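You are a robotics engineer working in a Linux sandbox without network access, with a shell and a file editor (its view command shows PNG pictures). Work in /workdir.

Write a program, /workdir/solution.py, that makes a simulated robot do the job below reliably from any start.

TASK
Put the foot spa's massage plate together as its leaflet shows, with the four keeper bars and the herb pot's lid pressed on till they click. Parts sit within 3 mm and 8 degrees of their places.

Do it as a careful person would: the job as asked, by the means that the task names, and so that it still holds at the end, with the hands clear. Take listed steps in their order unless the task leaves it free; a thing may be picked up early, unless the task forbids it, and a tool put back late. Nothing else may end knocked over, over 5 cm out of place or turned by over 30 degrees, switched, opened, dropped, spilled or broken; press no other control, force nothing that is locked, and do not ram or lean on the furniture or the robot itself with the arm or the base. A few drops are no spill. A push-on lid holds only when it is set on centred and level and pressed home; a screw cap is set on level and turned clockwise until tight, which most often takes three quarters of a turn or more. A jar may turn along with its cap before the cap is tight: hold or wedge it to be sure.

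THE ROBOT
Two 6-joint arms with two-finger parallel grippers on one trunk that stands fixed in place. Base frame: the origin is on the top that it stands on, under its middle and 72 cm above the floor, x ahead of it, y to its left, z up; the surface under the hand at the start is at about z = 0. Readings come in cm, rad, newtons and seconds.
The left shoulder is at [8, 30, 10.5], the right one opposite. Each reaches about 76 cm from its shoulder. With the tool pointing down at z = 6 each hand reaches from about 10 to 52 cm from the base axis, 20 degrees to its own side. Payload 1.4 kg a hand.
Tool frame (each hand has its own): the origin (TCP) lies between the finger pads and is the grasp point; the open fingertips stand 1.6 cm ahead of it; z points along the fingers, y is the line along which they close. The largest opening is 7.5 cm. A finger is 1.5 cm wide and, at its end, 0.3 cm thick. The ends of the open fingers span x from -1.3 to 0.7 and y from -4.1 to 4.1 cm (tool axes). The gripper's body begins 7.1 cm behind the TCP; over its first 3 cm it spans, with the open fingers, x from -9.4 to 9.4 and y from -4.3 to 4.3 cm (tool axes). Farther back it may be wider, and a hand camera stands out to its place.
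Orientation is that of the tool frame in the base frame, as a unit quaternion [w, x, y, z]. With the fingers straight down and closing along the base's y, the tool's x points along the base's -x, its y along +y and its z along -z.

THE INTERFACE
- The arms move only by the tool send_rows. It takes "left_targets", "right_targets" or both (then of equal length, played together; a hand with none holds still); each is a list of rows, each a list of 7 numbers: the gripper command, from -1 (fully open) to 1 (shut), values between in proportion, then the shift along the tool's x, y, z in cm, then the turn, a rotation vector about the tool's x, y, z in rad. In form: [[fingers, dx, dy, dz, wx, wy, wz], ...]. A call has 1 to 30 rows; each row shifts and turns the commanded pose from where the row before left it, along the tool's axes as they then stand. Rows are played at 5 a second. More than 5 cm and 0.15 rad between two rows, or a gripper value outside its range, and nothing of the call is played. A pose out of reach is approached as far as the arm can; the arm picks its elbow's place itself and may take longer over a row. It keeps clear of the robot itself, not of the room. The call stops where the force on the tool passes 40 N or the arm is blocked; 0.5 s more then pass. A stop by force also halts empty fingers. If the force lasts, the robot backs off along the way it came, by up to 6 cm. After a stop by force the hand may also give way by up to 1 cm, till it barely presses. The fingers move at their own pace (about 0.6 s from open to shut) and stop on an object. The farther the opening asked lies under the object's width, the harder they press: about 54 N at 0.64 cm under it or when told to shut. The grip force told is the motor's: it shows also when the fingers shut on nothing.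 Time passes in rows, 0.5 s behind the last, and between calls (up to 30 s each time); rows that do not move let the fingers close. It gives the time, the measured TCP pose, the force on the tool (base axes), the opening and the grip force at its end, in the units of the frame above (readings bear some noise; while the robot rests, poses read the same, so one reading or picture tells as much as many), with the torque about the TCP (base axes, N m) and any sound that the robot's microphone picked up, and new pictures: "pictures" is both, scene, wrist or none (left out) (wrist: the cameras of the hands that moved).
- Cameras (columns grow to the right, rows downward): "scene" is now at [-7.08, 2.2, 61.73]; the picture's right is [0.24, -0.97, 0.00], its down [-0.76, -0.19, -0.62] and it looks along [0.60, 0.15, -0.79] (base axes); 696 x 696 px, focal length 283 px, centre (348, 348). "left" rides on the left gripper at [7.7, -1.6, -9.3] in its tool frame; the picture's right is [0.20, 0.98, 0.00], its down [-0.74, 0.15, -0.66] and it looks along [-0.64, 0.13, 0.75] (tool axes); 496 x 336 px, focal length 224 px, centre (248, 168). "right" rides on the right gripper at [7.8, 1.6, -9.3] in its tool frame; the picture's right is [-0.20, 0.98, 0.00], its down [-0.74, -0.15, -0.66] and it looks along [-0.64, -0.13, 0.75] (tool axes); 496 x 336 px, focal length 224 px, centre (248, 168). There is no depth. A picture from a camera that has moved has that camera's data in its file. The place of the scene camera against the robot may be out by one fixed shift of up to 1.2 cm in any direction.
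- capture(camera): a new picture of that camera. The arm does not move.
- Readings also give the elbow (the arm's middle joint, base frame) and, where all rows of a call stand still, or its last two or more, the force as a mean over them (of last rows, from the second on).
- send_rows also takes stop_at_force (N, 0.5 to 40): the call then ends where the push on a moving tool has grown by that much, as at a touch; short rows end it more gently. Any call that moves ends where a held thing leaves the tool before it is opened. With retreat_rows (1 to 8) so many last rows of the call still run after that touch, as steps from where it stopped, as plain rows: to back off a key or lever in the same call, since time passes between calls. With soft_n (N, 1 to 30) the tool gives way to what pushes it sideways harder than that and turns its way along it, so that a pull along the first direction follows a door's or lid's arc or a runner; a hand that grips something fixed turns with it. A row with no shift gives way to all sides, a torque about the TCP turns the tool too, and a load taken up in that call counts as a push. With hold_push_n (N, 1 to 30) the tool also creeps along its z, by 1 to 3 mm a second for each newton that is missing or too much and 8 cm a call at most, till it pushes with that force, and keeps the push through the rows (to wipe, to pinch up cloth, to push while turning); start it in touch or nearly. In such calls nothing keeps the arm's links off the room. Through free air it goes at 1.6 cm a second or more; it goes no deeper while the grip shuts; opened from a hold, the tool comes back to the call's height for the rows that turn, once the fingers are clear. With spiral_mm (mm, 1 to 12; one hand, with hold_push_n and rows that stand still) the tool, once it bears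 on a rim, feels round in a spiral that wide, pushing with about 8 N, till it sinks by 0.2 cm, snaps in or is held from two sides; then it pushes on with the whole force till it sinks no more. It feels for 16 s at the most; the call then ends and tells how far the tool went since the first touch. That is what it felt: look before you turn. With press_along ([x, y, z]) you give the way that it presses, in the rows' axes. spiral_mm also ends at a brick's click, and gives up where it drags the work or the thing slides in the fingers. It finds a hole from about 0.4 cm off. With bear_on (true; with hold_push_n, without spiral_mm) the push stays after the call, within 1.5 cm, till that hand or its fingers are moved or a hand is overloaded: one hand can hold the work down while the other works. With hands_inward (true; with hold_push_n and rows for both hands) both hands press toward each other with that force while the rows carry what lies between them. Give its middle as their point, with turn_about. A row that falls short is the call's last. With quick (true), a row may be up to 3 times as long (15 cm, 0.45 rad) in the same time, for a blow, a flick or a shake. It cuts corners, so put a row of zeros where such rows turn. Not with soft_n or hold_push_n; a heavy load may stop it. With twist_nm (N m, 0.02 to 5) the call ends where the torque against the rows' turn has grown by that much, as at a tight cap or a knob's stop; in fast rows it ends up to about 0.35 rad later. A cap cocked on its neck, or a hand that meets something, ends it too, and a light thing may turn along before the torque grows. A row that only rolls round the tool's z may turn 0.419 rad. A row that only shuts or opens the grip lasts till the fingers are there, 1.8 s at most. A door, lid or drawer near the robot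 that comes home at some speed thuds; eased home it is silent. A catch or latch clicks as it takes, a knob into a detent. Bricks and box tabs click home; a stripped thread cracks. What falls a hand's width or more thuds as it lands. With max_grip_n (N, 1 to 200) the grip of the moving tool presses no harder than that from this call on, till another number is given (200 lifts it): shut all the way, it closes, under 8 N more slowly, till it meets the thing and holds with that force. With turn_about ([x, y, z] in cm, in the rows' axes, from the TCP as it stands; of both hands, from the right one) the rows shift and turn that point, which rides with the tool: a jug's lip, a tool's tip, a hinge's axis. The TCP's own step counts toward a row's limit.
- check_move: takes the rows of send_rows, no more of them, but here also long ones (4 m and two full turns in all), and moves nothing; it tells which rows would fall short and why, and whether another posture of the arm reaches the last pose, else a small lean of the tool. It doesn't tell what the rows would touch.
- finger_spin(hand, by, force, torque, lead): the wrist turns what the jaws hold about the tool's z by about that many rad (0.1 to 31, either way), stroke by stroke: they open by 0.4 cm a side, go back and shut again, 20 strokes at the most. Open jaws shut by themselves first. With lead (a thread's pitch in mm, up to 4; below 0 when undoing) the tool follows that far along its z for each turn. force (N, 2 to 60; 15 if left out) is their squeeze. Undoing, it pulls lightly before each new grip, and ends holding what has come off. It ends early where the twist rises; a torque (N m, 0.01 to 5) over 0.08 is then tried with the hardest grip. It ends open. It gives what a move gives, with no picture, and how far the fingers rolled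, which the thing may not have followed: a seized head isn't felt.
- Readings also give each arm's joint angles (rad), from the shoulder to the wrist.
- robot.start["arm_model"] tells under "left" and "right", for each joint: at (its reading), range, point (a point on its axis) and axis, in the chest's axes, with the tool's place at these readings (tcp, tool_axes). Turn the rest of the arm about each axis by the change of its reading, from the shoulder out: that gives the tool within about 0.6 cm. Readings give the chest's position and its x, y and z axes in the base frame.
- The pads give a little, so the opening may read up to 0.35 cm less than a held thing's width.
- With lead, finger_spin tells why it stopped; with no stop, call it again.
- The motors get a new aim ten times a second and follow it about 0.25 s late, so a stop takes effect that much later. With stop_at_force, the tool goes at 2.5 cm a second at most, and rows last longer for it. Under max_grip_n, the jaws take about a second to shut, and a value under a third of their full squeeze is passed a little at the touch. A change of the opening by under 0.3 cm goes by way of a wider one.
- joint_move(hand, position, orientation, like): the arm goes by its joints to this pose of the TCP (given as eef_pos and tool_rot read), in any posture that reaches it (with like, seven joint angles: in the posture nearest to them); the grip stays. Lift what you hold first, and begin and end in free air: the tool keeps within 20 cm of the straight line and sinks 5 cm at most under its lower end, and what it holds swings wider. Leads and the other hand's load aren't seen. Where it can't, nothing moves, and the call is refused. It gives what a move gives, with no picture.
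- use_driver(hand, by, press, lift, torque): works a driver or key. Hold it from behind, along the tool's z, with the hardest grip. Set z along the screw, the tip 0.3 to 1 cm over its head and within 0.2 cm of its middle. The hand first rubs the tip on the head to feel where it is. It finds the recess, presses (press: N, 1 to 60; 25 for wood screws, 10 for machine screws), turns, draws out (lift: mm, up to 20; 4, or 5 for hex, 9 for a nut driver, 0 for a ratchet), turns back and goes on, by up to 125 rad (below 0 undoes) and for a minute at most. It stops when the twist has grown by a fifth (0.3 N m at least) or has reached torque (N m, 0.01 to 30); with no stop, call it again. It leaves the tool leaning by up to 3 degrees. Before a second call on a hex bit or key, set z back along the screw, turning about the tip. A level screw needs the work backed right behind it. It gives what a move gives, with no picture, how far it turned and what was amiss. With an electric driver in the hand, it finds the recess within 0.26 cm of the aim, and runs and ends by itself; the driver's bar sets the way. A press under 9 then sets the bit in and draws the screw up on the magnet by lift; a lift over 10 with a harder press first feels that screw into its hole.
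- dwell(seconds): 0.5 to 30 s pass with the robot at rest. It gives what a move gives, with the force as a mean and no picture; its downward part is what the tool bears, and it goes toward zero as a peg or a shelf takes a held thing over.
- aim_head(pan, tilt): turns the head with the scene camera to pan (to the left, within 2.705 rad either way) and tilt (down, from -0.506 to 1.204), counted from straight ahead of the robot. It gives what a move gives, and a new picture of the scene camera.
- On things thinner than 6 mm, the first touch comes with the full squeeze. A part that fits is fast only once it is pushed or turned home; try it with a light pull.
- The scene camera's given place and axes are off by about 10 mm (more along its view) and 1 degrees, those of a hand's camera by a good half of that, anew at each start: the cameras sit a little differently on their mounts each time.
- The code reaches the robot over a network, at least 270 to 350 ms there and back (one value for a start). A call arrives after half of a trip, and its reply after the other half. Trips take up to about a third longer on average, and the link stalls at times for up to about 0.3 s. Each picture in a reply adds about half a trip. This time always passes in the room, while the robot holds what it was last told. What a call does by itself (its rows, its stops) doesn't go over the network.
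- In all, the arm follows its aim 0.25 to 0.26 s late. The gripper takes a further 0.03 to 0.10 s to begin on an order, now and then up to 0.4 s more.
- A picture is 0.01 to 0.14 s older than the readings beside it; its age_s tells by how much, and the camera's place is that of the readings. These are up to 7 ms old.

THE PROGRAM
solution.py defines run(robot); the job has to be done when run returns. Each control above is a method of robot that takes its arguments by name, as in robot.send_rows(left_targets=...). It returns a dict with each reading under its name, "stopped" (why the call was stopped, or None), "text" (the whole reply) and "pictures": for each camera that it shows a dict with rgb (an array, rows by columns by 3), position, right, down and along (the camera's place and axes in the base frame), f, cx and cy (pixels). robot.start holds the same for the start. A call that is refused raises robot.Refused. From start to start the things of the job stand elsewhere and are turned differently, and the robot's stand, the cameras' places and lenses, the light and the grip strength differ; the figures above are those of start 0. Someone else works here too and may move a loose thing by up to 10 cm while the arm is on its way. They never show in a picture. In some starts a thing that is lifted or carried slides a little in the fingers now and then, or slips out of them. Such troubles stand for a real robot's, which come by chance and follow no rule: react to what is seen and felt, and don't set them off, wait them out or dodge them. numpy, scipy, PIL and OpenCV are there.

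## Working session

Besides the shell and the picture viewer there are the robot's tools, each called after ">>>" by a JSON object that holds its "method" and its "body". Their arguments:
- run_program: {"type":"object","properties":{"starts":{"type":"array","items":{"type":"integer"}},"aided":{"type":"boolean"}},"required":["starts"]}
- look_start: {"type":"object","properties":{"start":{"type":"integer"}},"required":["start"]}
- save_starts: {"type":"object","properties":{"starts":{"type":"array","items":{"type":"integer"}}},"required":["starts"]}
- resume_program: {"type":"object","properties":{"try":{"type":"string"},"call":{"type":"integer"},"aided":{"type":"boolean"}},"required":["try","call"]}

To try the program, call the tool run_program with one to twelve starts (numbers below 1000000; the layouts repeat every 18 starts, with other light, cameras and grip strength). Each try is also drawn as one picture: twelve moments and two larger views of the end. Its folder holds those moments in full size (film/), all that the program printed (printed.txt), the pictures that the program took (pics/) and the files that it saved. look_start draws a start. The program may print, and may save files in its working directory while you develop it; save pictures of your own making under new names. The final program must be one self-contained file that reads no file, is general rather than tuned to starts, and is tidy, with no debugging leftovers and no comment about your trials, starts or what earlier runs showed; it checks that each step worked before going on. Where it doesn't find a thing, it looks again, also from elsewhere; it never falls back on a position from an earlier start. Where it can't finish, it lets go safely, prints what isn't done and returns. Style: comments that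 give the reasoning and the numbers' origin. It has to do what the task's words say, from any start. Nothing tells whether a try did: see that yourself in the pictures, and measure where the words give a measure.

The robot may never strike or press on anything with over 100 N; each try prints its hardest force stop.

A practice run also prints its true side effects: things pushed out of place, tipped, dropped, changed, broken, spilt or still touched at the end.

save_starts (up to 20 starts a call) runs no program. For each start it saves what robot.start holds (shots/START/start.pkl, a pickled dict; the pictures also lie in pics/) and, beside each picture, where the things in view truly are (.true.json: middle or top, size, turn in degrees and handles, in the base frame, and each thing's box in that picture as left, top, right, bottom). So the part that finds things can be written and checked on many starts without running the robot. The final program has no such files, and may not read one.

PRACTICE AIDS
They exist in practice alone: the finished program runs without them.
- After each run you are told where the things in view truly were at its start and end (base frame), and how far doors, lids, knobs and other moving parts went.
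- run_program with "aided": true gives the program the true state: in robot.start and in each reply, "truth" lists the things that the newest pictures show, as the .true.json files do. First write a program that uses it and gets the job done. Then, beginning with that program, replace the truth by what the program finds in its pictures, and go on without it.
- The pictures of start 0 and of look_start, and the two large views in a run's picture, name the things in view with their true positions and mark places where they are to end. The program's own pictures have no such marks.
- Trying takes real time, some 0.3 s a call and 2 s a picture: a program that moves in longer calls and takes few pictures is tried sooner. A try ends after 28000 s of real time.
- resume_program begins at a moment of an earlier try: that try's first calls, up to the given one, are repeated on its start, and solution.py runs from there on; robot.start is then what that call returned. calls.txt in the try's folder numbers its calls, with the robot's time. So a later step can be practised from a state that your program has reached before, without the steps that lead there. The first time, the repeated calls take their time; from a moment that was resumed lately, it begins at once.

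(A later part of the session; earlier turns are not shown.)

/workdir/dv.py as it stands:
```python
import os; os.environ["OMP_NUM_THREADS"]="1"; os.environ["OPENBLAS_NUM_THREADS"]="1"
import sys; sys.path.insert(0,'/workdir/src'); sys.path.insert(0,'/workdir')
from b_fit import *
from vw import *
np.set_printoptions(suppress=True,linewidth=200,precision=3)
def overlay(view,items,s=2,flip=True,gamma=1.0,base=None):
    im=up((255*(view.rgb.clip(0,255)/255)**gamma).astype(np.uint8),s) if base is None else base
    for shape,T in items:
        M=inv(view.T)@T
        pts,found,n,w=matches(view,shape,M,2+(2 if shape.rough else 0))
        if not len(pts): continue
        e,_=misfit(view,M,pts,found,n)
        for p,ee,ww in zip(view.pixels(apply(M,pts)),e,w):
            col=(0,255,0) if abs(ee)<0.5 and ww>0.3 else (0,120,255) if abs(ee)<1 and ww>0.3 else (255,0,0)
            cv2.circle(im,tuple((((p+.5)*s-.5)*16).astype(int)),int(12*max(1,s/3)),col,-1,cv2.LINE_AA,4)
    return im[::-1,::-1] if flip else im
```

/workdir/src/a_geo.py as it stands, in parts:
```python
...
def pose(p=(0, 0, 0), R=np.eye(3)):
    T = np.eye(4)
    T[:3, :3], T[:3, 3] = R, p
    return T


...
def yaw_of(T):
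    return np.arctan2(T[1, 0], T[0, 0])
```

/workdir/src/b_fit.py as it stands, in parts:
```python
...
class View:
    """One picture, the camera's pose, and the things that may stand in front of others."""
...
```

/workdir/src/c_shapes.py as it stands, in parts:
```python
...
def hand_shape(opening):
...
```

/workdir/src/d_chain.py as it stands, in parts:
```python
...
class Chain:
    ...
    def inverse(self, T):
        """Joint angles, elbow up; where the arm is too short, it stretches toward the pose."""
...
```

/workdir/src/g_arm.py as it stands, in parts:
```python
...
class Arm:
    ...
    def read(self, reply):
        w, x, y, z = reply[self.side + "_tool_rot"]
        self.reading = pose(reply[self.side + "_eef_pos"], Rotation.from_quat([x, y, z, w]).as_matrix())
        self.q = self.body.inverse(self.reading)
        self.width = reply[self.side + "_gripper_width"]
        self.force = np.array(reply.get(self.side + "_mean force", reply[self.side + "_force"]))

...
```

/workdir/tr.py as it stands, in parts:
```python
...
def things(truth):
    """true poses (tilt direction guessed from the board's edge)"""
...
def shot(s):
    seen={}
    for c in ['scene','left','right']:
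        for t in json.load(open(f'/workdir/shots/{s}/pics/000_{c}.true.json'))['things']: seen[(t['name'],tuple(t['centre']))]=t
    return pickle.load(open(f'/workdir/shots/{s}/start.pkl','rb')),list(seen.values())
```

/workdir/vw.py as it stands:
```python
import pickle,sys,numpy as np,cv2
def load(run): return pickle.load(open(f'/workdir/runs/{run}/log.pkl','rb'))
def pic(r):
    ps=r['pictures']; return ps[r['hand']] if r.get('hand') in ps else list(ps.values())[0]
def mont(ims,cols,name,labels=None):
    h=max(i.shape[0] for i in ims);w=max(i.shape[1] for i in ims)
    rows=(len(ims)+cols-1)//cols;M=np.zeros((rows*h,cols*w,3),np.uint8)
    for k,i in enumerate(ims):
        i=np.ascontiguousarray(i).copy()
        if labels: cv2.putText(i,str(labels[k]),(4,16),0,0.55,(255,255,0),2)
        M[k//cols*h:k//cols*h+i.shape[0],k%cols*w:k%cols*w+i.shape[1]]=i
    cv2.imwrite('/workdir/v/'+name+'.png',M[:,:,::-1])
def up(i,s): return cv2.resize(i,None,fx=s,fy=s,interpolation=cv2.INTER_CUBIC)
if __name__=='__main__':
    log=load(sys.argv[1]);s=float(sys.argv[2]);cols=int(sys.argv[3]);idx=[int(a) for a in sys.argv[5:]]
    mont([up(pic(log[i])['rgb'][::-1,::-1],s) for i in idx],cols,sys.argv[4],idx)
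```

```bash
cd /workdir; cat > lg.py <<'E'
import pickle
def load_log(run):
    f=open(f'/workdir/runs/{run}/log.pk','rb');out=[]
    while True:
        try: out.append(pickle.load(f))
        except EOFError: return out
E
python3 -c "
from lg import *
import numpy as np,collections
L=load_log('010_start1');t=0;acc=collections.Counter();cnt=collections.Counter()
for e in L:
    if e[0]=='call':
        _,n,name,kw,r=e;rows=kw.get('left_targets') or kw.get('right_targets') or [];dt=r.get('t',t)-t;t=r.get('t',t)
        k=(name,'pic' if kw.get('pictures') else 'grip' if 'max_grip_n' in kw else len(rows) if len(rows)<10 else '10+');acc[k]+=dt;cnt[k]+=1
for k in acc: print(k,cnt[k],round(acc[k]),round(acc[k]/cnt[k],2))
print([ (k,v) for k,v in L[20][4].items() if k not in('pictures','truth')] if L[20][0]=='call' else L[20][:3])
for e in L:
    if e[0]=='call' and e[2]=='check_move': print(e[4])
"
```

```text
('send_rows', '10+') 54 249 4.61
('aim_head', 0) 1 2 1.5
('check_move', 2) 1 0 0.0
('send_rows', 'pic') 64 68 1.07
('send_rows', 3) 63 99 1.57
('send_rows', 4) 53 96 1.81
('send_rows', 7) 40 94 2.34
('send_rows', 8) 46 117 2.54
('send_rows', 'grip') 25 56 2.23
('send_rows', 6) 23 52 2.28
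('send_rows', 9) 4 11 2.8
('send_rows', 5) 18 38 2.12
('send_rows', 2) 1 2 1.8
[('stopped', None), ('text', "t: 45.5\nleft_eef_pos: [16.09, 53.78, 13.94]\nleft_tool_rot: [0.035, -0.55, 0.834, 0.022]\nleft_force: [0.7, 0.6, -0.3]\nleft_mean force: [0.02, 0.56, 0.04]\nleft_moment: [-0.02, 0.05, -0.03]\nleft_gripper_width: 7.52\nleft_gripper_force: 0.1\nleft_joint angles: [-1.171, 0.042, 0.0, 1.717, 1.302, 1.569, -0.005]\nleft_elbow: [7.2, 32.83, 36.98]\nright_eef_pos: [39.33, -31.84, 6.11]\nright_tool_rot: [-0.025, 0.719, -0.693, 0.042]\nright_force: [0.3, -0.3, 1.0]\nright_mean force: [0.32, 0.29, 1.17]\nright_moment: [0.03, 0.03, -0.01]\nright_gripper_width: 4.1\nright_gripper_force: 0.0\nright_joint angles: [0.093, 0.178, 0.0, 1.895, 0.974, 1.6, -1.517]\nright_elbow: [12.68, -29.33, 36.63]\nright joints allow a turn about the tool's z of: [3.84, -0.349]\nchest position: [0.01, -0.01, 10.49]\nchest axes: [[1.0, 0.0, 0.0], [0.0, 1.0, 0.0], [0.0, 0.0, 1.0]]\nhead pan, tilt: [-0.002, 0.998]"), ('t', 45.5), ('left_eef_pos', [16.09, 53.78, 13.94]), ('left_tool_rot', [0.035, -0.55, 0.834, 0.022]), ('left_force', [0.7, 0.6, -0.3]), ('left_mean force', [0.02, 0.56, 0.04]), ('left_moment', [-0.02, 0.05, -0.03]), ('left_gripper_width', 7.52), ('left_gripper_force', 0.1), ('left_joint angles', [-1.171, 0.042, 0.0, 1.717, 1.302, 1.569, -0.005]), ('left_elbow', [7.2, 32.83, 36.98]), ('right_eef_pos', [39.33, -31.84, 6.11]), ('right_tool_rot', [-0.025, 0.719, -0.693, 0.042]), ('right_force', [0.3, -0.3, 1.0]), ('right_mean force', [0.32, 0.29, 1.17]), ('right_moment', [0.03, 0.03, -0.01]), ('right_gripper_width', 4.1), ('right_gripper_force', 0.0), ('right_joint angles', [0.093, 0.178, 0.0, 1.895, 0.974, 1.6, -1.517]), ('right_elbow', [12.68, -29.33, 36.63]), ("right joints allow a turn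 about the tool's z of", [3.84, -0.349]), ('chest position', [0.01, -0.01, 10.49]), ('chest axes', [[1.0, 0.0, 0.0], [0.0, 1.0, 0.0], [0.0, 0.0, 1.0]]), ('head pan, tilt', [-0.002, 0.998])]
{'stopped': None, 'text': 'every row is in reach', 'every row is in reach': '', 'truth': [{'name': 'ribbed brown roller', 'centre': [51.4, 13.5, 2.6], 'size': [7.8, 3.0, 3.0], 'yaw': -90.0, 'tilt': 11, 'foot_top_z': [0.8, 4.4]}, {'name': 'ribbed brown roller', 'centre': [39.4, -31.5, 2.6], 'size': [7.8, 3.0, 3.0], 'yaw': -90.0, 'tilt': 11, 'foot_top_z': [0.8, 4.4]}, {'name': 'knobbed orange roller', 'centre': [51.4, -31.5, 2.6], 'size': [7.8, 3.0, 3.0], 'yaw': -90.0, 'tilt': 11, 'foot_top_z': [0.8, 4.4]}, {'name': 'knobbed orange roller', 'centre': [39.4, 13.5, 2.6], 'size': [7.8, 3.0, 3.0], 'yaw': -90.0, 'tilt': 11, 'foot_top_z': [0.8, 4.4]}, {'name': 'fluted teal roller', 'centre': [45.4, 13.5, 2.6], 'size': [7.8, 3.0, 3.0], 'yaw': -90.0, 'tilt': 11, 'foot_top_z': [0.8, 4.4]}, {'name': 'fluted teal roller', 'centre': [45.4, -31.5, 2.6], 'size': [7.8, 3.0, 3.0], 'yaw': -90.0, 'tilt': 11, 'foot_top_z': [0.8, 4.4]}, {'name': 'pumice disc', 'centre': [12.0, 16.1, 1.7], 'size': [4.2, 4.0, 3.4], 'yaw': -127.0, 'tilt': 0, 'foot_top_z': [0.0, 3.4]}, {'name': 'herb pot', 'centre': [16.0, -13.4, 1.4], 'size': [3.8, 3.8, 2.8], 'yaw': 81.0, 'tilt': 0, 'foot_top_z': [0.0, 2.8]}, {'name': 'keeper bar', 'centre': [32.6, -19.7, 1.5], 'size': [1.2, 15.0, 1.1], 'yaw': 7.0, 'tilt': 0, 'foot_top_z': [0.9, 2.0]}, {'name': 'keeper bar', 'centre': [23.5, -8.7, 1.5], 'size': [1.2, 15.0, 1.1], 'yaw': 161.0, 'tilt': 0, 'foot_top_z': [0.9, 2.0]}, {'name': 'keeper bar', 'centre': [14.9, -25.5, 0.6], 'size': [1.2, 15.0, 1.1], 'yaw': 11.0, 'tilt': 0, 'foot_top_z': [0.0, 1.1]}, {'name': 'keeper bar', 'centre': [27.5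, 8.2, 1.5], 'size': [1.2, 15.0, 1.1], 'yaw': -141.0, 'tilt': 0, 'foot_top_z': [0.9, 2.0]}, {'name': 'herb pot lid', 'centre': [10.4, -0.7, 0.8], 'size': [4.0, 4.0, 1.6], 'yaw': -143.0, 'tilt': 0, 'foot_top_z': [0.0, 1.6]}, {'name': 'green t-shirt', 'centre': [33.9, -51.0, 2.6], 'corners': [[23.4, -59.6, 0.2], [38.7, -60.9, 0.5], [43.9, -45.0, 4.4], [24.0, -43.7, 1.2]], 'top_z': 7.5}, {'name': 'yellow t-shirt', 'centre': [34.6, 35.4, 3.0], 'corners': [[22.8, 38.3, 1.1], [32.7, 23.2, 1.7], [43.3, 38.3, 3.4], [33.0, 45.8, 0.2]], 'top_z': 10.3}, {'name': "folded child's t-shirt", 'centre': [59.0, -54.0, 3.1], 'size': [18.9, 22.9, 2.1], 'yaw': -89.0, 'tilt': 0, 'foot_top_z': [2.1, 4.2]}], 'pictures': {}}
```

```bash
cd /workdir; for s in 1 5 9 12; do echo "#### $s"; grep -n -E "^==|TROUBLE|stopped|reach|heard|TRUTH" runs/010_start$s/notes.txt | cut -c1-260 | grep -v -E "TRUTH \[ ?-?0\.[01]? +-?0\.[01]? +0\.[012]" | grep -B1 -E "TROUBLE|stopped|reach|pop|TRUTH" | grep -v '^--' | cut -c1-230; done
```

```text
#### 1
2:  [4 t9.7] every row is in reach: 
3:{'stopped': None, 'text': 'every row is in reach', 'every row is in reach': '', 'truth': [{'name': 'ribbed brown roller', 'centre': [51.4, 13.5, 2.6], 'size': [7.8, 3.0, 3.0], 'yaw': -90.0, 'tilt': 11, 'foot_top_z': [0.8, 4.4]},
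50:== orange roller (0, 8, 2.2199999999999998) from [39.6 13.3  2.6] t=198.3 cpu=9
69:  TRUTH [0.1  0.2  1.28] -90.0 25
114:== teal roller (5, 8, 2.2199999999999998) from [45.6 13.3  2.6] t=420.9 cpu=17
122:  [197 t462.3] stopped: stopped in row 12 (left hand): the force on the tool passed its limit at 44 N (the readings are from after the stop); the commanded pose is now the measured one
123:  TROUBLE the arm was stopped on its way
124:== keeper bar (0, 11.5, 3.45) from [27.7  8.   1.5] t=466.5 cpu=17
143:  TRUTH [ 0.2  -0.3   1.15] -90.0 8
144:== keeper bar (0, 4.5, 3.45) from [23.7 -8.9  1.5] t=546.1 cpu=20
152:  [251 t581.8] stopped: stopped in row 10 (right hand): the held thing left the tool; the commanded pose is now the measured one
153:  TROUBLE the arm was stopped on its way
170:  [279 t641.7] heard: snap
174:  TRUTH [ 0.2  -0.2   0.15] -90.0 0
175:== keeper bar (0, -11.5, 3.45) from [ 15.1 -25.7   0.6] t=661.5 cpu=25
176:  [291 t665.9] right hand out of reach, approached as far as the arm can: row 15 (row 15: the arm would meet the robot's body; short by 1.0 cm and 0.07 rad)
177:  TROUBLE the arm was stopped on its way
178:== herb pot (4, 0, 1.9) from [ 16.2 -13.6   1.4] t=669.7 cpu=25
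201:  TRUTH [ 0.2 -0.2  0.1] -133.0 0
202:== pumice disc (-4, 0, 2.2) from [12.2 15.9  1.7] t=739.3 cpu=27
221:  TRUTH [ 0.3 -0.1  0.1] -14.0 0
242:  [383 t861.0] heard: snap
246:  TRUTH [ 0.3 -0.1  0.1] 61.0 0
#### 5
2:  [4 t9.6] every row is in reach: 
3:{'stopped': None, 'text': 'every row is in reach', 'every row is in reach': '', 'truth': [{'name': 'ribbed brown roller', 'centre': [46.4, 18.5, 2.6], 'size': [7.8, 3.0, 3.0], 'yaw': -90.0, 'tilt': 11, 'foot_top_z': [0.8, 4.4]},
4:== brown roller (-5, -8, 2.2199999999999998) from [ 34.6 -26.7   2.6] t=9.6 cpu=1
18:  [26 t82.1] stopped: stopped in row 3 (right hand): the held thing left the tool; the commanded pose is now the measured one
21:  TROUBLE the brown roller is lost
147:  [234 t555.9] heard: snap
149:  [235 t558.7] heard: pop
216:  [342 t778.5] heard: snap
217:  [346 t785.0] stopped: stopped in row 4 (right hand): the force on the tool passed its limit at 43 N (the readings are from after the stop); the commanded pose is now the measured one
262:== herb pot lid (4, 0, 3.5999999999999996) from [13.4 14.9  0.8] t=930.1 cpu=34
265:  [419 t953.2] right hand out of reach, approached as far as the arm can: row 4 (row 4: the arm would meet the robot's body; short by 0.4 cm and 0.0 rad)
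#### 9
2:  [4 t9.8] every row is in reach: 
3:{'stopped': None, 'text': 'every row is in reach', 'every row is in reach': '', 'truth': [{'name': 'ribbed brown roller', 'centre': [51.4, 13.5, 2.6], 'size': [7.8, 3.0, 3.0], 'yaw': -90.0, 'tilt': 11, 'foot_top_z': [0.8, 4.4]},
122:== teal roller (5, 8, 2.2199999999999998) from [45.6 13.3  2.6] t=460.4 cpu=18
130:  [198 t493.4] left hand out of reach, approached as far as the arm can: row 14 (row 14: joint 4 at its end (1 is at the shoulder); short by 0.9 cm and 0.052 rad)
131:  TROUBLE the arm was stopped on its way
132:  [200 t496.9] left hand out of reach, approached as far as the arm can: row 4 (row 4: joint 4 at its end (1 is at the shoulder); short by 0.8 cm and 0.0 rad)
149:  [231 t561.9] heard: snap
151:  [239 t576.4] heard: pop
180:== keeper bar (0, -4.5, 3.45) from [ 29.3 -31.8   1.5] t=673.1 cpu=26
187:  [291 t699.4] right hand out of reach, approached as far as the arm can: row 8 (row 8: joint 6 at its end (1 is at the shoulder); short by 0.1 cm and 0.07 rad)
188:  [295 t720.9] right hand out of reach, approached as far as the arm can: row 1 (row 1: joint 6 at its end (1 is at the shoulder); short by 0.2 cm and 0.052 rad)
189:  TROUBLE the arm was stopped while it lined up
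213:== herb pot (4, 0, 1.9) from [ 20.2 -27.    1.9] t=813.7 cpu=32
216:  TROUBLE the herb pot is not where it was seen
217:== pumice disc (-4, 0, 2.2) from [ 14.9 -19.7   1.7] t=823.7 cpu=33
242:  [379 t903.7] heard: pop
246:== herb pot lid (4, 0, 3.5999999999999996) from [ 17.  -12.8   0.8] t=906.5 cpu=36
265:  TRUTH [ 0.1  0.3 -2. ] 135.0 9
#### 12
2:  [4 t9.6] every row is in reach: 
3:{'stopped': None, 'text': 'every row is in reach', 'every row is in reach': '', 'truth': [{'name': 'ribbed brown roller', 'centre': [46.4, 18.5, 2.6], 'size': [7.8, 3.0, 3.0], 'yaw': -90.0, 'tilt': 11, 'foot_top_z': [0.8, 4.4]},
144:== keeper bar (0, 11.5, 3.45) from [10.8 15.4  0.6] t=497.3 cpu=20
147:  [214 t507.1] left hand out of reach, approached as far as the arm can: row 1 (row 1: the arm would meet the robot's body; short by 0.3 cm and 0.0 rad)
150:  TROUBLE the fingers missed the keeper bar
217:  [326 t736.3] heard: snap
219:  [335 t751.3] heard: pop
245:== pumice disc (-4, 0, 2.2) from [45.6 26.5  2.2] t=834.1 cpu=32
253:  [385 t868.6] left hand out of reach, approached as far as the arm can: row 16 (row 16: joint 4 at its end (1 is at the shoulder); short by 1.4 cm and 0.14 rad)
254:  TROUBLE the arm was stopped on its way
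255:  [387 t871.9] left hand out of reach, approached as far as the arm can: row 1 (row 1: joint 4 at its end (1 is at the shoulder); short by 0.5 cm and 0.0 rad)
```

```bash
cd /workdir; python3 -c "
import tr,numpy as np
st,_=tr.shot(0);print(st['arm_model']['left']['range'])
for s in range(18):
    st,t=tr.shot(s);P,th=tr.things(t)
    print(s,P[:2,3].round(0),[(k.name[:3] if k is not tr.LID else 'lid',int(T[0,3]),int(T[1,3]),int(tr.yaw_of(T)/tr.DEG%180)) if k is tr.BAR else (k.name[:2] if k is not tr.LID else 'lid',int(T[0,3]),int(T[1,3])) for k,T in th if 'roller' not in k.name].__repr__().replace(\"'\",'').replace(' ','').replace('kee,',''),[x.get('top_z') for x in t if 'top_z' in x])
"
```

```text
[[-2.58309, 3.01942], [-1.53589, 2.05949], [0.0, 0.0], [0.03491, 3.05433], [-1.53589, 1.53589], [0.03491, 3.10669], [-2.05949, 2.05949]]
0 [45. 11.] [(pu,66,36),(he,30,-12),(10,6,99),(23,40,169),(17,-13,30),(16,27,60),(lid,25,32)] [7.5]
1 [45. -9.] [(pu,12,16),(he,16,-13),(32,-19,97),(23,-8,71),(14,-25,101),(27,8,129),(lid,10,0)] [10.5]
2 [ 45. -14.] [(pu,19,-10),(he,31,2),(31,-26,77),(14,-7,92),(25,5,92),(lid,15,-19)] [10.5, 7.5]
3 [45. -4.] [(pu,31,10),(he,32,-23),(23,0,145),(11,5,98),(16,-22,2),(25,15,92),(lid,12,-10)] [10.5, 7.5]
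4 [ 45. -14.] [(pu,24,1),(he,20,-32),(39,-44,0),(20,-6,2),(32,-33,107),(17,-21,7),(lid,14,-12)] [10.5]
5 [40. -4.] [(pu,41,26),(he,10,0),(11,-11,113),(26,15,88),(20,-23,87),(21,6,88),(lid,13,15)] [10.5, 7.5]
6 [45. -9.] [(pu,19,-11),(he,30,-2),(32,-32,73),(53,26,161),(20,-28,77),(29,14,118),(lid,14,0)] [10.5]
7 [ 45. -19.] [(pu,23,-29),(he,31,-20),(17,-13,174),(28,2,49),(13,0,114),(lid,14,-20)] [10.5]
8 [45.  1.] [(pu,31,17),(he,24,-4),(31,-18,93),(19,18,88),(23,-16,85),(25,20,92),(lid,20,2)] [7.5, 10.5]
9 [45. -9.] [(pu,14,-19),(he,20,-26),(29,-31,88),(15,2,47),(24,-32,92),(25,3,107),(lid,16,-12)] [10.5]
10 [45.  1.] [(pu,20,16),(he,32,-2),(18,-5,12),(19,4,30),(20,-13,149),(28,23,79),(lid,14,-23)] [7.5, 10.5]
11 [45. -9.] [(pu,24,19),(he,17,13),(26,-34,50),(22,-7,166),(20,-21,37),(19,1,175),(lid,24,10)] [10.5]
12 [40. -4.] [(pu,45,26),(he,19,4),(11,-8,118),(26,15,88),(40,-34,9),(10,15,106),(lid,28,-24)] [10.5, 7.5]
13 [ 45. -19.] [(pu,20,-12),(he,16,-21),(21,-34,159),(18,2,127),(35,-42,86),(22,-27,172),(lid,27,10)] [10.5]
14 [45.  1.] [(pu,16,-13),(he,25,-6),(31,-18,93),(27,22,80),(25,-18,87),(18,21,102),(lid,8,-8)] [7.5, 10.5]
15 [45. -9.] [(pu,30,5),(he,28,-19),(29,-30,44),(18,-13,1),(14,-28,96),(13,-3,72),(lid,24,11)] [10.5]
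16 [ 45. -19.] [(pu,22,-14),(he,16,-20),(13,-43,52),(31,0,88),(27,-42,79),(21,0,60),(lid,30,-24)] [10.5]
17 [45.  1.] [(pu,23,1),(he,32,1),(18,-18,54),(31,20,88),(16,-5,168),(10,7,101),(lid,32,-17)] [7.5, 10.5]
```

```bash
cd /workdir; sed -n '50,70p;114,123p' runs/010_start1/notes.txt | cut -c1-200; echo; sed -n '122,152p;180,189p;217,245p' runs/010_start9/notes.txt | cut -c1-200; echo;  sed -n '245,255p' runs/010_start12/notes.txt | cut -c1-200
```

```text
== orange roller (0, 8, 2.2199999999999998) from [39.6 13.3  2.6] t=198.3 cpu=9
  85 fix l 0.89/247 (-1.8 -0.5 -1.5 | 0.0 0.2 0.0)
  85 sight l 0.95/82 (-1.9 1.8 -1.1 | -0.4 0.0 -0.3)
  settled in 1 (-0.3 0.9 0.4 | -0.1 0.2 0.0)
  at grip (0.5 -1.0 1.7 | -0.2 -0.1 -0.2) [-0.5  0.7  0.1]
  91 fix l 0.52/58 (-0.6 -0.0 -0.8 | -0.0 0.3 0.0)
  91 hand l 0.72/81 (0.4 0.1 0.4 | -0.1 1.1 -0.4)
  width 2.85
  95 fix l 0.87/415 (1.6 -0.2 0.1 | -0.1 0.1 0.2)
  95 hand l 0.85/82 (-1.1 0.0 1.1 | 0.0 -0.2 0.3)
  miss (1.8 3.7 -19.0 | 0.9 -0.0 1.3)
  settled in 4 (0.3 -0.6 0.4 | -0.1 -0.1 0.1)
  102 fix l 0.90/362 (-0.1 0.4 0.8 | 0.1 -0.3 -0.1)
  102 hand l 0.88/82 (-0.3 0.1 0.6 | -0.0 -0.4 0.0)
  miss (-0.5 1.2 1.1 | 0.5 -0.0 -0.2)
  settled in 4 (-1.8 2.8 -3.7 | 0.9 0.7 -0.0)
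  down: 0.3:0.93/10N 0.1:0.79/11N -0.1:0.73/12N -0.3:0.70/16N  (0.6 1.1 7.0 | 0.4 -1.0 -0.8)
  115 fix l 0.84/670 (-1.8 -2.1 -0.6 | -0.2 0.3 -0.2)
  115 check l 0.71/90 (1.5 -1.0 4.9 | 6.4 -0.0 -0.8)
  TRUTH [0.1  0.2  1.28] -90.0 25
== orange roller (0, -8, 2.2199999999999998) from [ 51.6 -31.7   2.6] t=263.6 cpu=11
== teal roller (5, 8, 2.2199999999999998) from [45.6 13.3  2.6] t=420.9 cpu=17
  185 fix l 0.85/190 (0.6 2.0 -1.2 | 0.1 0.1 -0.1)
  185 sight l 0.99/83 (-1.6 2.4 -1.4 | 0.2 -0.0 -0.5)
  settled in 4 (0.5 0.4 -2.7 | 0.1 -0.2 -0.1)
  at grip (0.9 0.1 1.3 | -0.1 -0.5 0.0) [0.  0.5 1.2]
  194 fix l 1.00/19 (0.0 -0.3 1.4 | -0.2 -0.0 -0.0)
  194 hand l 0.86/78 (-3.0 -0.0 0.5 | -0.0 -1.0 -0.9)
  width 2.89
  [197 t462.3] stopped: stopped in row 12 (left hand): the force on the tool passed its limit at 44 N (the readings are from after the stop); the commanded pose is now the measured one
  TROUBLE the arm was stopped on its way

== teal roller (5, 8, 2.2199999999999998) from [45.6 13.3  2.6] t=460.4 cpu=18
  190 fix l 0.89/457 (-1.8 -1.1 -0.7 | 0.1 -0.0 -0.2)
  190 sight l 0.99/82 (-0.9 1.2 -2.4 | 0.6 -0.0 -0.2)
  settled in 0 (-0.3 -0.3 0.5 | 0.0 0.3 0.4)
  at grip (0.2 0.4 -0.2 | 0.0 0.1 -0.0) [ 0.7 -0.6 -0.5]
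  195 fix l 0.90/91 (-0.8 -0.1 -0.3 | 0.1 -0.1 -0.1)
  195 hand l 0.80/74 (-5.6 1.1 -9.8 | -0.5 -32.2 1.7)
  width 2.88
  [198 t493.4] left hand out of reach, approached as far as the arm can: row 14 (row 14: joint 4 at its end (1 is at the shoulder); short by 0.9 cm and 0.052 rad)
  TROUBLE the arm was stopped on its way
  [200 t496.9] left hand out of reach, approached as far as the arm can: row 4 (row 4: joint 4 at its end (1 is at the shoulder); short by 0.8 cm and 0.0 rad)
== keeper bar (0, 11.5, 3.45) from [26.1  3.4  1.5] t=496.9 cpu=19
  202 fix l 0.82/383 (-2.3 -1.6 -0.2 | -0.2 0.1 -0.2)
  202 sight l 0.97/103 (-1.7 1.9 -0.5 | 0.0 0.1 -0.5)
  settled in 4 (1.3 -1.1 1.3 | -0.1 -0.2 -0.3)
  at grip (0.2 -0.5 1.3 | -0.1 -0.2 -0.3) [ 0.7 -0.2  1.5]
  211 fix l 0.83/263 (0.7 -0.1 -1.4 | 0.1 0.3 0.1)
  211 hand l 0.97/52 (0.2 0.1 -0.1 | -1.6 0.2 0.5)
  width 1.1
  215 fix l 0.89/368 (-0.6 1.2 -1.0 | 0.0 -0.1 -0.0)
  215 hand l 0.94/52 (-0.4 0.1 0.6 | -0.7 -0.5 0.4)
  miss (0.7 2.2 -22.6 | 0.4 0.4 0.5)
  settled in 4 (0.2 -0.4 1.8 | -0.1 -0.1 0.1)
  222 fix l 0.84/355 (-0.7 -0.4 0.1 | 0.0 0.0 -0.0)
  222 hand l 1.00/52 (-0.1 -0.0 0.3 | -0.6 0.0 0.3)
  miss (-1.0 0.1 -1.3 | -0.5 0.1 0.0)
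  settled in 4 (0.3 0.1 1.5 | 0.0 -0.2 -0.1)
  [231 t561.9] heard: snap
  down: 0.3:0.57/1N 0.1:0.37/-0N -0.1:0.20/2N -0.3:0.07/4N -0.6:0.01/9N -0.9:-0.04/11N -1.2:-0.11/15N -1.6:-0.20/20N -2:-0.33/25N -2.5:-0.70/26N  (-1.5 1.2 -7.3 | -0.7 -0.7 -0.0)
  [239 t576.4] heard: pop
  242 fix l 0.86/351 (0.8 0.0 -0.2 | -0.1 0.1 -0.1)
== keeper bar (0, -4.5, 3.45) from [ 29.3 -31.8   1.5] t=673.1 cpu=26
  286 fix r 0.00/0 (0.0 0.0 0.0 | 0.0 0.0 0.0)
  286 sight r 0.95/103 (-2.1 2.1 -0.5 | -0.2 0.1 -0.1)
  288 fix r 0.80/206 (-0.0 -0.8 -0.8 | 0.2 0.2 -0.2)
  288 sight r 0.96/103 (-0.2 -0.3 -0.2 | 0.2 -0.5 -0.3)
  290 fix r 0.00/0 (0.0 0.0 0.0 | 0.0 0.0 0.0)
  290 sight r 0.95/103 (0.5 0.2 -0.0 | -0.2 0.3 0.3)
  [291 t699.4] right hand out of reach, approached as far as the arm can: row 8 (row 8: joint 6 at its end (1 is at the shoulder); short by 0.1 cm and 0.07 rad)
  [295 t720.9] right hand out of reach, approached as far as the arm can: row 1 (row 1: joint 6 at its end (1 is at the shoulder); short by 0.2 cm and 0.052 rad)
  TROUBLE the arm was stopped while it lined up
== pumice disc (-4, 0, 2.2) from [ 14.9 -19.7   1.7] t=823.7 cpu=33
  344 fix r 0.82/50 (-0.3 1.3 1.3 | 0.1 -0.1 0.1)
  344 sight r 0.90/96 (-1.7 2.4 -0.3 | -0.2 -0.3 0.1)
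  settled in 1 (0.5 0.1 -0.7 | 0.1 -0.2 0.1)
  at grip (-0.3 -0.2 0.3 | 0.1 -0.1 0.1) [-0.6  0.5  1. ]
  350 fix r 0.80/15 (-0.1 0.9 1.0 | 0.0 -0.1 0.1)
  350 hand r 0.84/76 (-0.0 -0.0 -0.4 | -0.1 -0.1 -0.0)
  width 3.95
  354 fix r 0.83/179 (0.4 -0.1 -0.7 | -0.2 0.2 0.2)
  354 hand r 0.83/62 (-2.9 -0.3 -1.1 | -1.0 0.2 -0.0)
  miss (-0.6 3.9 -22.5 | -0.9 1.6 -0.0)
  settled in 1 (-0.2 -0.2 -0.4 | -0.2 -0.0 0.1)
  358 fix r 0.81/188 (-0.5 1.6 -0.1 | -0.2 0.0 0.2)
  358 hand r 0.80/62 (0.2 -0.0 -0.3 | -0.2 0.0 -0.0)
  miss (-0.3 1.7 0.2 | 0.1 0.2 -0.0)
  settled in 4 (0.8 1.1 1.8 | 0.7 -0.2 -0.1)
  363 fix r 0.74/179 (-1.0 -0.4 -1.9 | -0.4 0.2 0.2)
  363 hand r 0.71/62 (0.3 -0.1 -0.3 | 0.8 0.2 -0.0)
  miss (-1.6 -1.9 -3.8 | -0.9 -0.4 -0.0)
  settled in 4 (-0.6 -2.4 -4.6 | -0.7 0.1 -0.1)
  368 fix r 0.79/175 (0.0 -2.6 0.3 | -0.5 -0.0 -0.2)
  368 hand r 0.89/67 (6.5 -0.1 2.2 | 0.0 -28.9 -0.4)
  miss (3.3 -8.9 4.7 | 28.3 7.7 -0.0)
  settled in 4 (-0.7 -0.3 -1.3 | -0.2 -0.0 -0.1)
  down: 0.3:1.16/16N 0.1:1.09/19N -0.1:1.05/21N -0.3:1.00/22N  (-2.3 0.0 9.9 | 0.5 1.1 -0.8)
  [379 t903.7] heard: pop
  381 fix r 0.84/208 (0.4 2.6 2.2 | 0.2 -0.0 0.0)
  381 check r 0.80/70 (-0.2 1.5 5.4 | -0.3 -0.3 -1.4)
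  TRUTH [0.  0.1 0.1] 105.0 0

== pumice disc (-4, 0, 2.2) from [45.6 26.5  2.2] t=834.1 cpu=32
  376 fix l 0.00/0 (0.0 0.0 0.0 | 0.0 0.0 0.0)
  376 sight l 0.87/100 (-1.7 3.7 0.2 | 1.0 -0.2 -2.0)
  settled in 1 (-0.2 -0.2 0.8 | -0.4 0.0 -0.0)
  at grip (0.9 -0.4 -0.4 | 0.2 -0.2 -0.3) [ 0.5 -0.5  1.5]
  382 fix l 0.00/0 (0.0 0.0 0.0 | 0.0 0.0 0.0)
  382 hand l 0.78/77 (1.6 -0.0 -0.0 | 1.3 -0.0 -0.2)
  width 3.97
  [385 t868.6] left hand out of reach, approached as far as the arm can: row 16 (row 16: joint 4 at its end (1 is at the shoulder); short by 1.4 cm and 0.14 rad)
  TROUBLE the arm was stopped on its way
  [387 t871.9] left hand out of reach, approached as far as the arm can: row 1 (row 1: joint 4 at its end (1 is at the shoulder); short by 0.5 cm and 0.0 rad)
```

```bash
cd /workdir; cat > fr.py <<'E'
from dv import *; from j_job import *; from lg import *
from types import SimpleNamespace as NS
def track(run):
    L=load_log(run);st=L[0][1];arms={h:Arm(NS(start=st),h) for h in('left','right')};out=[]
    for e in L:
        if e[0]=='call' and e[2]=='send_rows':
            _,n,name,kw,r=e;h='left' if 'left_targets' in kw else 'right';a=arms[h];qs=[a.body.inverse(a.aim)]
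            for row in kw[h+'_targets']:
                a.aim=a.aim@pose(row[1:4],rot(row[4:7]));qs.append(a.body.inverse(a.aim))
            a.read(r)
            bad=bool(r['stopped'] or 'out of reach' in r['text'])
            out.append(dict(n=n,h=h,qs=np.array(qs),q=a.q.copy(),aim=a.aim.copy(),rd=a.reading.copy(),bad=bad,f=a.force.copy(),w=a.width,t=r['t'],qr=np.array(r[h+'_joint angles'])[JOINTS]))
            if bad: a.aim=a.reading
    return out
if __name__=='__main__':
    D=track(sys.argv[1]);prev={}
    for d in D:
        if int(sys.argv[2])<=d['n']<=int(sys.argv[3]):
            print(d['n'],d['h'][0],len(d['qs'])-1,'dcmd',((d['qs'][-1]-d['qs'][0])*1e3).round(0),'dq',((d['q']-prev[d['h']])*1e3).round(1),'trail',((d['qs'][-1]-d['q'])*1e3).round(1),d['f'].round(0))
        prev[d['h']]=d['q']
E
python3 fr.py 010_start1 84 112; echo; python3 fr.py 010_start9 353 368
```

```text
84 l 9 dcmd [ 291. -297.  465.  -46.   69.  278.] dq [ 287.1 -301.5  469.3  -38.3   66.5  259.8] trail [  4.8   3.4 -10.2  -0.6   6.3  14. ] [ 3. -1.  0.]
85 l 1 dcmd [0. 0. 0. 0. 0. 0.] dq [-0.2 -0.   0.  -0.1  0.1  1.1] trail [  5.    3.4 -10.2  -0.5   6.1  12.8] [ 3. -1.  1.]
86 l 3 dcmd [  2.  -9.  57. -47.   7.   8.] dq [  0.3  -2.6  48.6 -42.3   5.7   5.8] trail [ 6.3 -3.2 -2.2 -4.9  7.1 14.7] [ 1. -0. -1.]
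87 l 4 dcmd [ -0.   4.  19. -23.  -0.  -0.] dq [  2.7  -1.   16.4 -21.5  -0.2   2.3] trail [ 3.5  1.6  0.3 -6.2  7.2 12.2] [ 1. -0.  2.]
88 l 7 dcmd [ 4.  2.  0. -6.  7. 12.] dq [ 6.8 -0.1  0.9 -3.3 10.7 14.4] trail [ 0.3  3.3 -0.2 -8.8  3.9 10. ] [ 1. -1.  1.]
89 l 12 dcmd [  -4.   29.   85. -115.   -3.   -3.] dq [  -4.8   26.8   80.1 -111.7   -1.2   -0.7] trail [  1.2   5.1   4.4 -12.2   1.6   7.8] [-0.  1.  0.]
90 l 4 dcmd [ 0.  0. -0.  0.  0.  0.] dq [-1.   3.  -0.2 -0.8 -0.4  2. ] trail [  2.2   2.    4.6 -11.4   2.1   5.9] [-1.  1.  1.]
91 l 1 dcmd [ 0.  0. -0.  0.  0.  0.] dq [0. 0. 0. 0. 0. 0.] trail [  2.2   2.    4.6 -11.4   2.1   5.9] [-3.  2.  0.]
92 l 6 dcmd [  0. -19. -55.  74.   0.   0.] dq [  3.6 -13.3 -52.   63.6   0.8   0.6] trail [-1.  -3.9  1.4 -0.5  1.3  5.7] [ 1. -0. -2.]
93 l 4 dcmd [  1. -16. -78.  95.   0.   1.] dq [ -1.9 -14.6 -78.3  92.8  -0.1   0.9] trail [ 1.5 -5.7  1.4  1.5  1.4  5.3] [-0.  1. -2.]
94 l 10 dcmd [-216.  548. -911.  258.  -80. -212.] dq [-217.2  536.7 -906.1  253.1  -68.5 -195.5] trail [  2.3   5.5  -3.8   6.8  -9.6 -10.9] [-3.  3. -1.]
95 l 1 dcmd [0. 0. 0. 0. 0. 0.] dq [ 0.9 -0.9  1.4 -0.4  1.8 -2.2] trail [  1.4   6.4  -5.2   7.2 -11.5  -8.7] [-4.  4. -2.]
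96 l 4 dcmd [  3. -14.  73. -57.  -3.  -7.] dq [  2.8   6.1  45.2 -25.1  -3.5  -3.2] trail [  1.2 -13.6  22.3 -24.8 -10.7 -12.4] [ 4. -4.  1.]
97 l 5 dcmd [ -0.  -8.  38. -31.  -0.  -0.] dq [ -0.5 -10.5  47.3 -36.9  -2.1  -0.3] trail [  1.6 -10.8  13.4 -18.5  -8.6 -12.2] [ 5. -5.  0.]
98 l 8 dcmd [  2. -11.  13. -18.  -9. -12.] dq [  1.8  -2.9  -0.  -12.1 -11.2 -17.1] trail [  1.5 -18.6  26.5 -24.8  -6.3  -7.2] [ 5. -4.  1.]
99 l 8 dcmd [-0. -8. 13. -6.  3.  5.] dq [ -0.6 -18.7  33.6 -16.8   2.3   2. ] trail [  1.9  -7.8   5.9 -14.3  -6.   -4.2] [ 5. -4.  0.]
100 l 8 dcmd [  0.  10. -20.  10.   0.   3.] dq [  2.    9.8 -23.4  13.6   0.1  -0.9] trail [  0.4  -7.1   9.6 -17.8  -5.8  -0.2] [ 4. -4.  1.]
101 l 7 dcmd [-2.  1.  3. -3.  0.  4.] dq [-2.   1.3  1.2 -4.5 -0.1  0.8] trail [  0.9  -7.6  11.9 -16.7  -5.6   2.8] [ 4. -3.  1.]
102 l 1 dcmd [0. 0. 0. 0. 0. 0.] dq [-0.7 -0.2  0.5 -0.5 -2.2 -0.4] trail [  1.6  -7.4  11.3 -16.3  -3.5   3.3] [ 4. -3.  1.]
103 l 8 dcmd [-1.  1. -7. 11. -6.  4.] dq [-1.8 -7.2 13.8 -0.8 -2.3  1.5] trail [ 2.3  1.1 -9.1 -4.5 -6.9  5.8] [ 5. -4.  1.]
104 l 8 dcmd [  1.   9. -21.  12.  -3.   3.] dq [  3.    3.3 -19.    9.8   0.6   0. ] trail [ -0.    6.6 -11.   -2.4 -11.    8.4] [ 2. -3.  1.]
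105 l 7 dcmd [-2.  5. -2.  2. -4.  3.] dq [ -2.5  13.5 -27.3   9.4  -7.7   4.1] trail [ 0.2 -1.6 14.8 -9.8 -7.4  6.9] [-3.  3. -1.]
106 l 7 dcmd [ 0. -8. 25. -7.  4. -2.] dq [ 0.7 -0.1 25.7  4.8  0.7 -0.3] trail [ -0.4  -9.2  13.9 -21.6  -4.5   5.6] [ 4. -4.  1.]
107 l 12 dcmd [ -0. -14. 107. -93.  -0.  -0.] dq [ -3.7 -25.3  93.5 -87.1 -15.3   3.6] trail [  2.9   2.5  27.3 -27.2  10.7   1.7] [ 0. -4. 10.]
108 l 3 dcmd [-0. -1.  9. -8. -0. -0.] dq [ -0.9  -5.   14.1 -11.2   0.4   3.3] trail [  3.8   6.9  22.3 -24.5  10.3  -1.7] [-0. -4. 11.]
109 l 3 dcmd [-0. -0.  9. -8. -0. -0.] dq [ -0.1  -8.9  21.9 -18.9   0.6   2.6] trail [  3.9  15.3   9.2 -13.9   9.7  -4.3] [-0. -4. 13.]
110 l 3 dcmd [-0. -0.  9. -8. -0. -0.] dq [ 0.1  0.2  2.  -2.2  0.   0.1] trail [  3.7  14.7  15.9 -19.9   9.7  -4.5] [-2. -1. 14.]
111 l 3 dcmd [-0. -0.  8. -8. -0. -0.] dq [ 0.3  0.3  0.4 -0.6  2.4  2.9] trail [  3.4  14.1  23.9 -27.5   7.2  -7.4] [-1. -3. 17.]
112 l 4 dcmd [ 0.  0. -0.  0.  0.  0.] dq [ 2.6 14.3  6.7 -6.8  1.4 -1.7] trail [  0.7  -0.1  17.3 -20.7   5.8  -5.7] [-0. -0.  3.]

353 r 13 dcmd [ -193.   921. -1048.   127.   -20.  1018.] dq [ -199.5   917.2 -1039.1   115.     -9.4  1003.9] trail [ 2.6 10.  -6.6  8.5 -0.6 12.9] [-3. -2. -1.]
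354 r 1 dcmd [0. 0. 0. 0. 0. 0.] dq [-0.8  1.4 -1.9  1.4 -1.7 -0.9] trail [ 3.4  8.5 -4.7  7.   1.1 13.7] [-4. -2. -1.]
355 r 4 dcmd [  7.  35.   0. -14.   2.  -3.] dq [ 8.3 38.7 -9.1  6.   1.   3.7] trail [  2.5   4.4   4.9 -12.8   2.2   6.8] [-3. -2.  0.]
356 r 5 dcmd [  0.   3.  20. -23.  -0.   0.] dq [  1.2   2.1  16.7 -23.2  -0.2  -0.3] trail [  1.4   4.9   7.9 -12.2   2.4   7.3] [ 0. -0.  0.]
357 r 7 dcmd [  1.   5.   7. -12.   2.   7.] dq [  2.1   5.2   8.8 -12.4   5.    6.7] trail [  0.5   5.    6.5 -11.5  -0.3   7.7] [ 1. -0.  2.]
358 r 1 dcmd [-0.  0. -0.  0.  0. -0.] dq [-0.2 -0.1  0.6 -0.5  0.  -0.2] trail [  0.7   5.1   5.9 -11.   -0.3   7.9] [ 1. -1.  1.]
359 r 8 dcmd [ 3.  4. -8.  6. -3.  3.] dq [  2.1   4.1 -11.5  11.1  -2.8   3.2] trail [  1.4   5.4   9.9 -16.4  -0.1   7.5] [ 0. -1.  3.]
360 r 7 dcmd [ 1.  0.  4. -5.  0. -0.] dq [ 0.6  1.5 -7.8  0.1 -5.7  1.9] trail [  1.5   4.3  21.5 -21.8   5.7   5.1] [ 4. -0. 11.]
361 r 7 dcmd [ 0. -1. 11. -5.  6. -2.] dq [ -0.5  -8.1  15.3 -13.4  -1.   -0.5] trail [  2.1  11.5  17.5 -13.7  12.6   3.2] [ 3. -1. 15.]
362 r 7 dcmd [ 1.  7. -4.  8.  7. -2.] dq [-1.7  1.5 -0.   0.5 -3.4 -1.9] trail [ 4.5 17.2 13.8 -6.2 22.8  3.3] [ 0. -2. 15.]
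363 r 1 dcmd [0. 0. 0. 0. 0. 0.] dq [ 0.4  0.3 -0.6  0.2 -0.   0.4] trail [ 4.  16.8 14.3 -6.4 22.8  2.9] [-1. -3. 14.]
364 r 7 dcmd [  5.  -7.  24. -17.  18.   5.] dq [  5.1 -13.2  25.7 -25.4   6.5   2.7] trail [ 3.4 22.6 12.9  2.  33.9  4.9] [ 2. -1. 19.]
365 r 7 dcmd [-1.  5. -1.  8. 11.  2.] dq [ 1.   4.2  0.5  2.4 -0.8  1. ] trail [ 1.8 23.8 11.5  7.6 45.9  6.4] [ 2. -1. 19.]
366 r 8 dcmd [-2.  1. -1.  5. 12.  1.] dq [-0.9  8.4 -9.9 10.4  0.1  3.5] trail [ 1.  16.5 20.3  2.7 57.8  4.3] [ 1.  1. 17.]
367 r 8 dcmd [-1. -7.  9. -5. 12. -3.] dq [ -1.   -3.9  19.4 -11.6  22.6  -1.6] trail [ 1.3 13.   9.7  9.4 47.1  3.4] [ 3.  1. 12.]
368 r 1 dcmd [0. 0. 0. 0. 0. 0.] dq [ 0.1 -0.3  0.9 -0.6 -0.   0.1] trail [ 1.2 13.3  8.8 10.  47.2  3.3] [ 2.  1. 11.]
```

```bash
cd /workdir; cat > vf.py <<'E'
"""overlay of logged fits: vf.py run name cols scale n[:what] ..."""
from dv import *; from j_job import *; from lg import *; import tr
SH={k.name:k.shape for k in tr.KINDS.values()};SH['plate']=PLATE
def views(L):
    calls={e[1]:e for e in L if e[0]=='call'};fits={}
    for e in L:
        if e[0]=='fit': fits.setdefault(e[1],[]).append(e)
    return calls,fits
def mkview(calls,f):
    _,n,what,side,name,VT,T,exp,mount,width,share=f[:11];r=calls[n][4]
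    if side=='scene': return View(r['pictures']['scene'],VT)
    return View(r['pictures'][side],VT,[(hand_shape(round(width,1)),inv(mount),.15)])
if __name__=='__main__':
    calls,fits=views(load_log(sys.argv[1]));ims=[];s=float(sys.argv[4])
    for a in sys.argv[5:]:
        n=int(a.rstrip('r'));fs=[f for f in fits.get(n,[]) if f[2]!='fix'] or fits.get(n)
        if not fs: p=list(calls[n][4]['pictures'].values())[0]['rgb'];ims.append(up(p[::-1,::-1],s));continue
        f=fs[-1];v=mkview(calls,f);ims.append(overlay(v,[] if a.endswith('r') else [(SH[f[4]],f[6])],s,gamma=.8,flip=f[3]!='scene'))
    mont(ims,int(sys.argv[3]),sys.argv[2],sys.argv[5:])
E
python3 vf.py 010_start9 a 2 1.6 358 363 368 195 381 290
```

```text
(no output)
```

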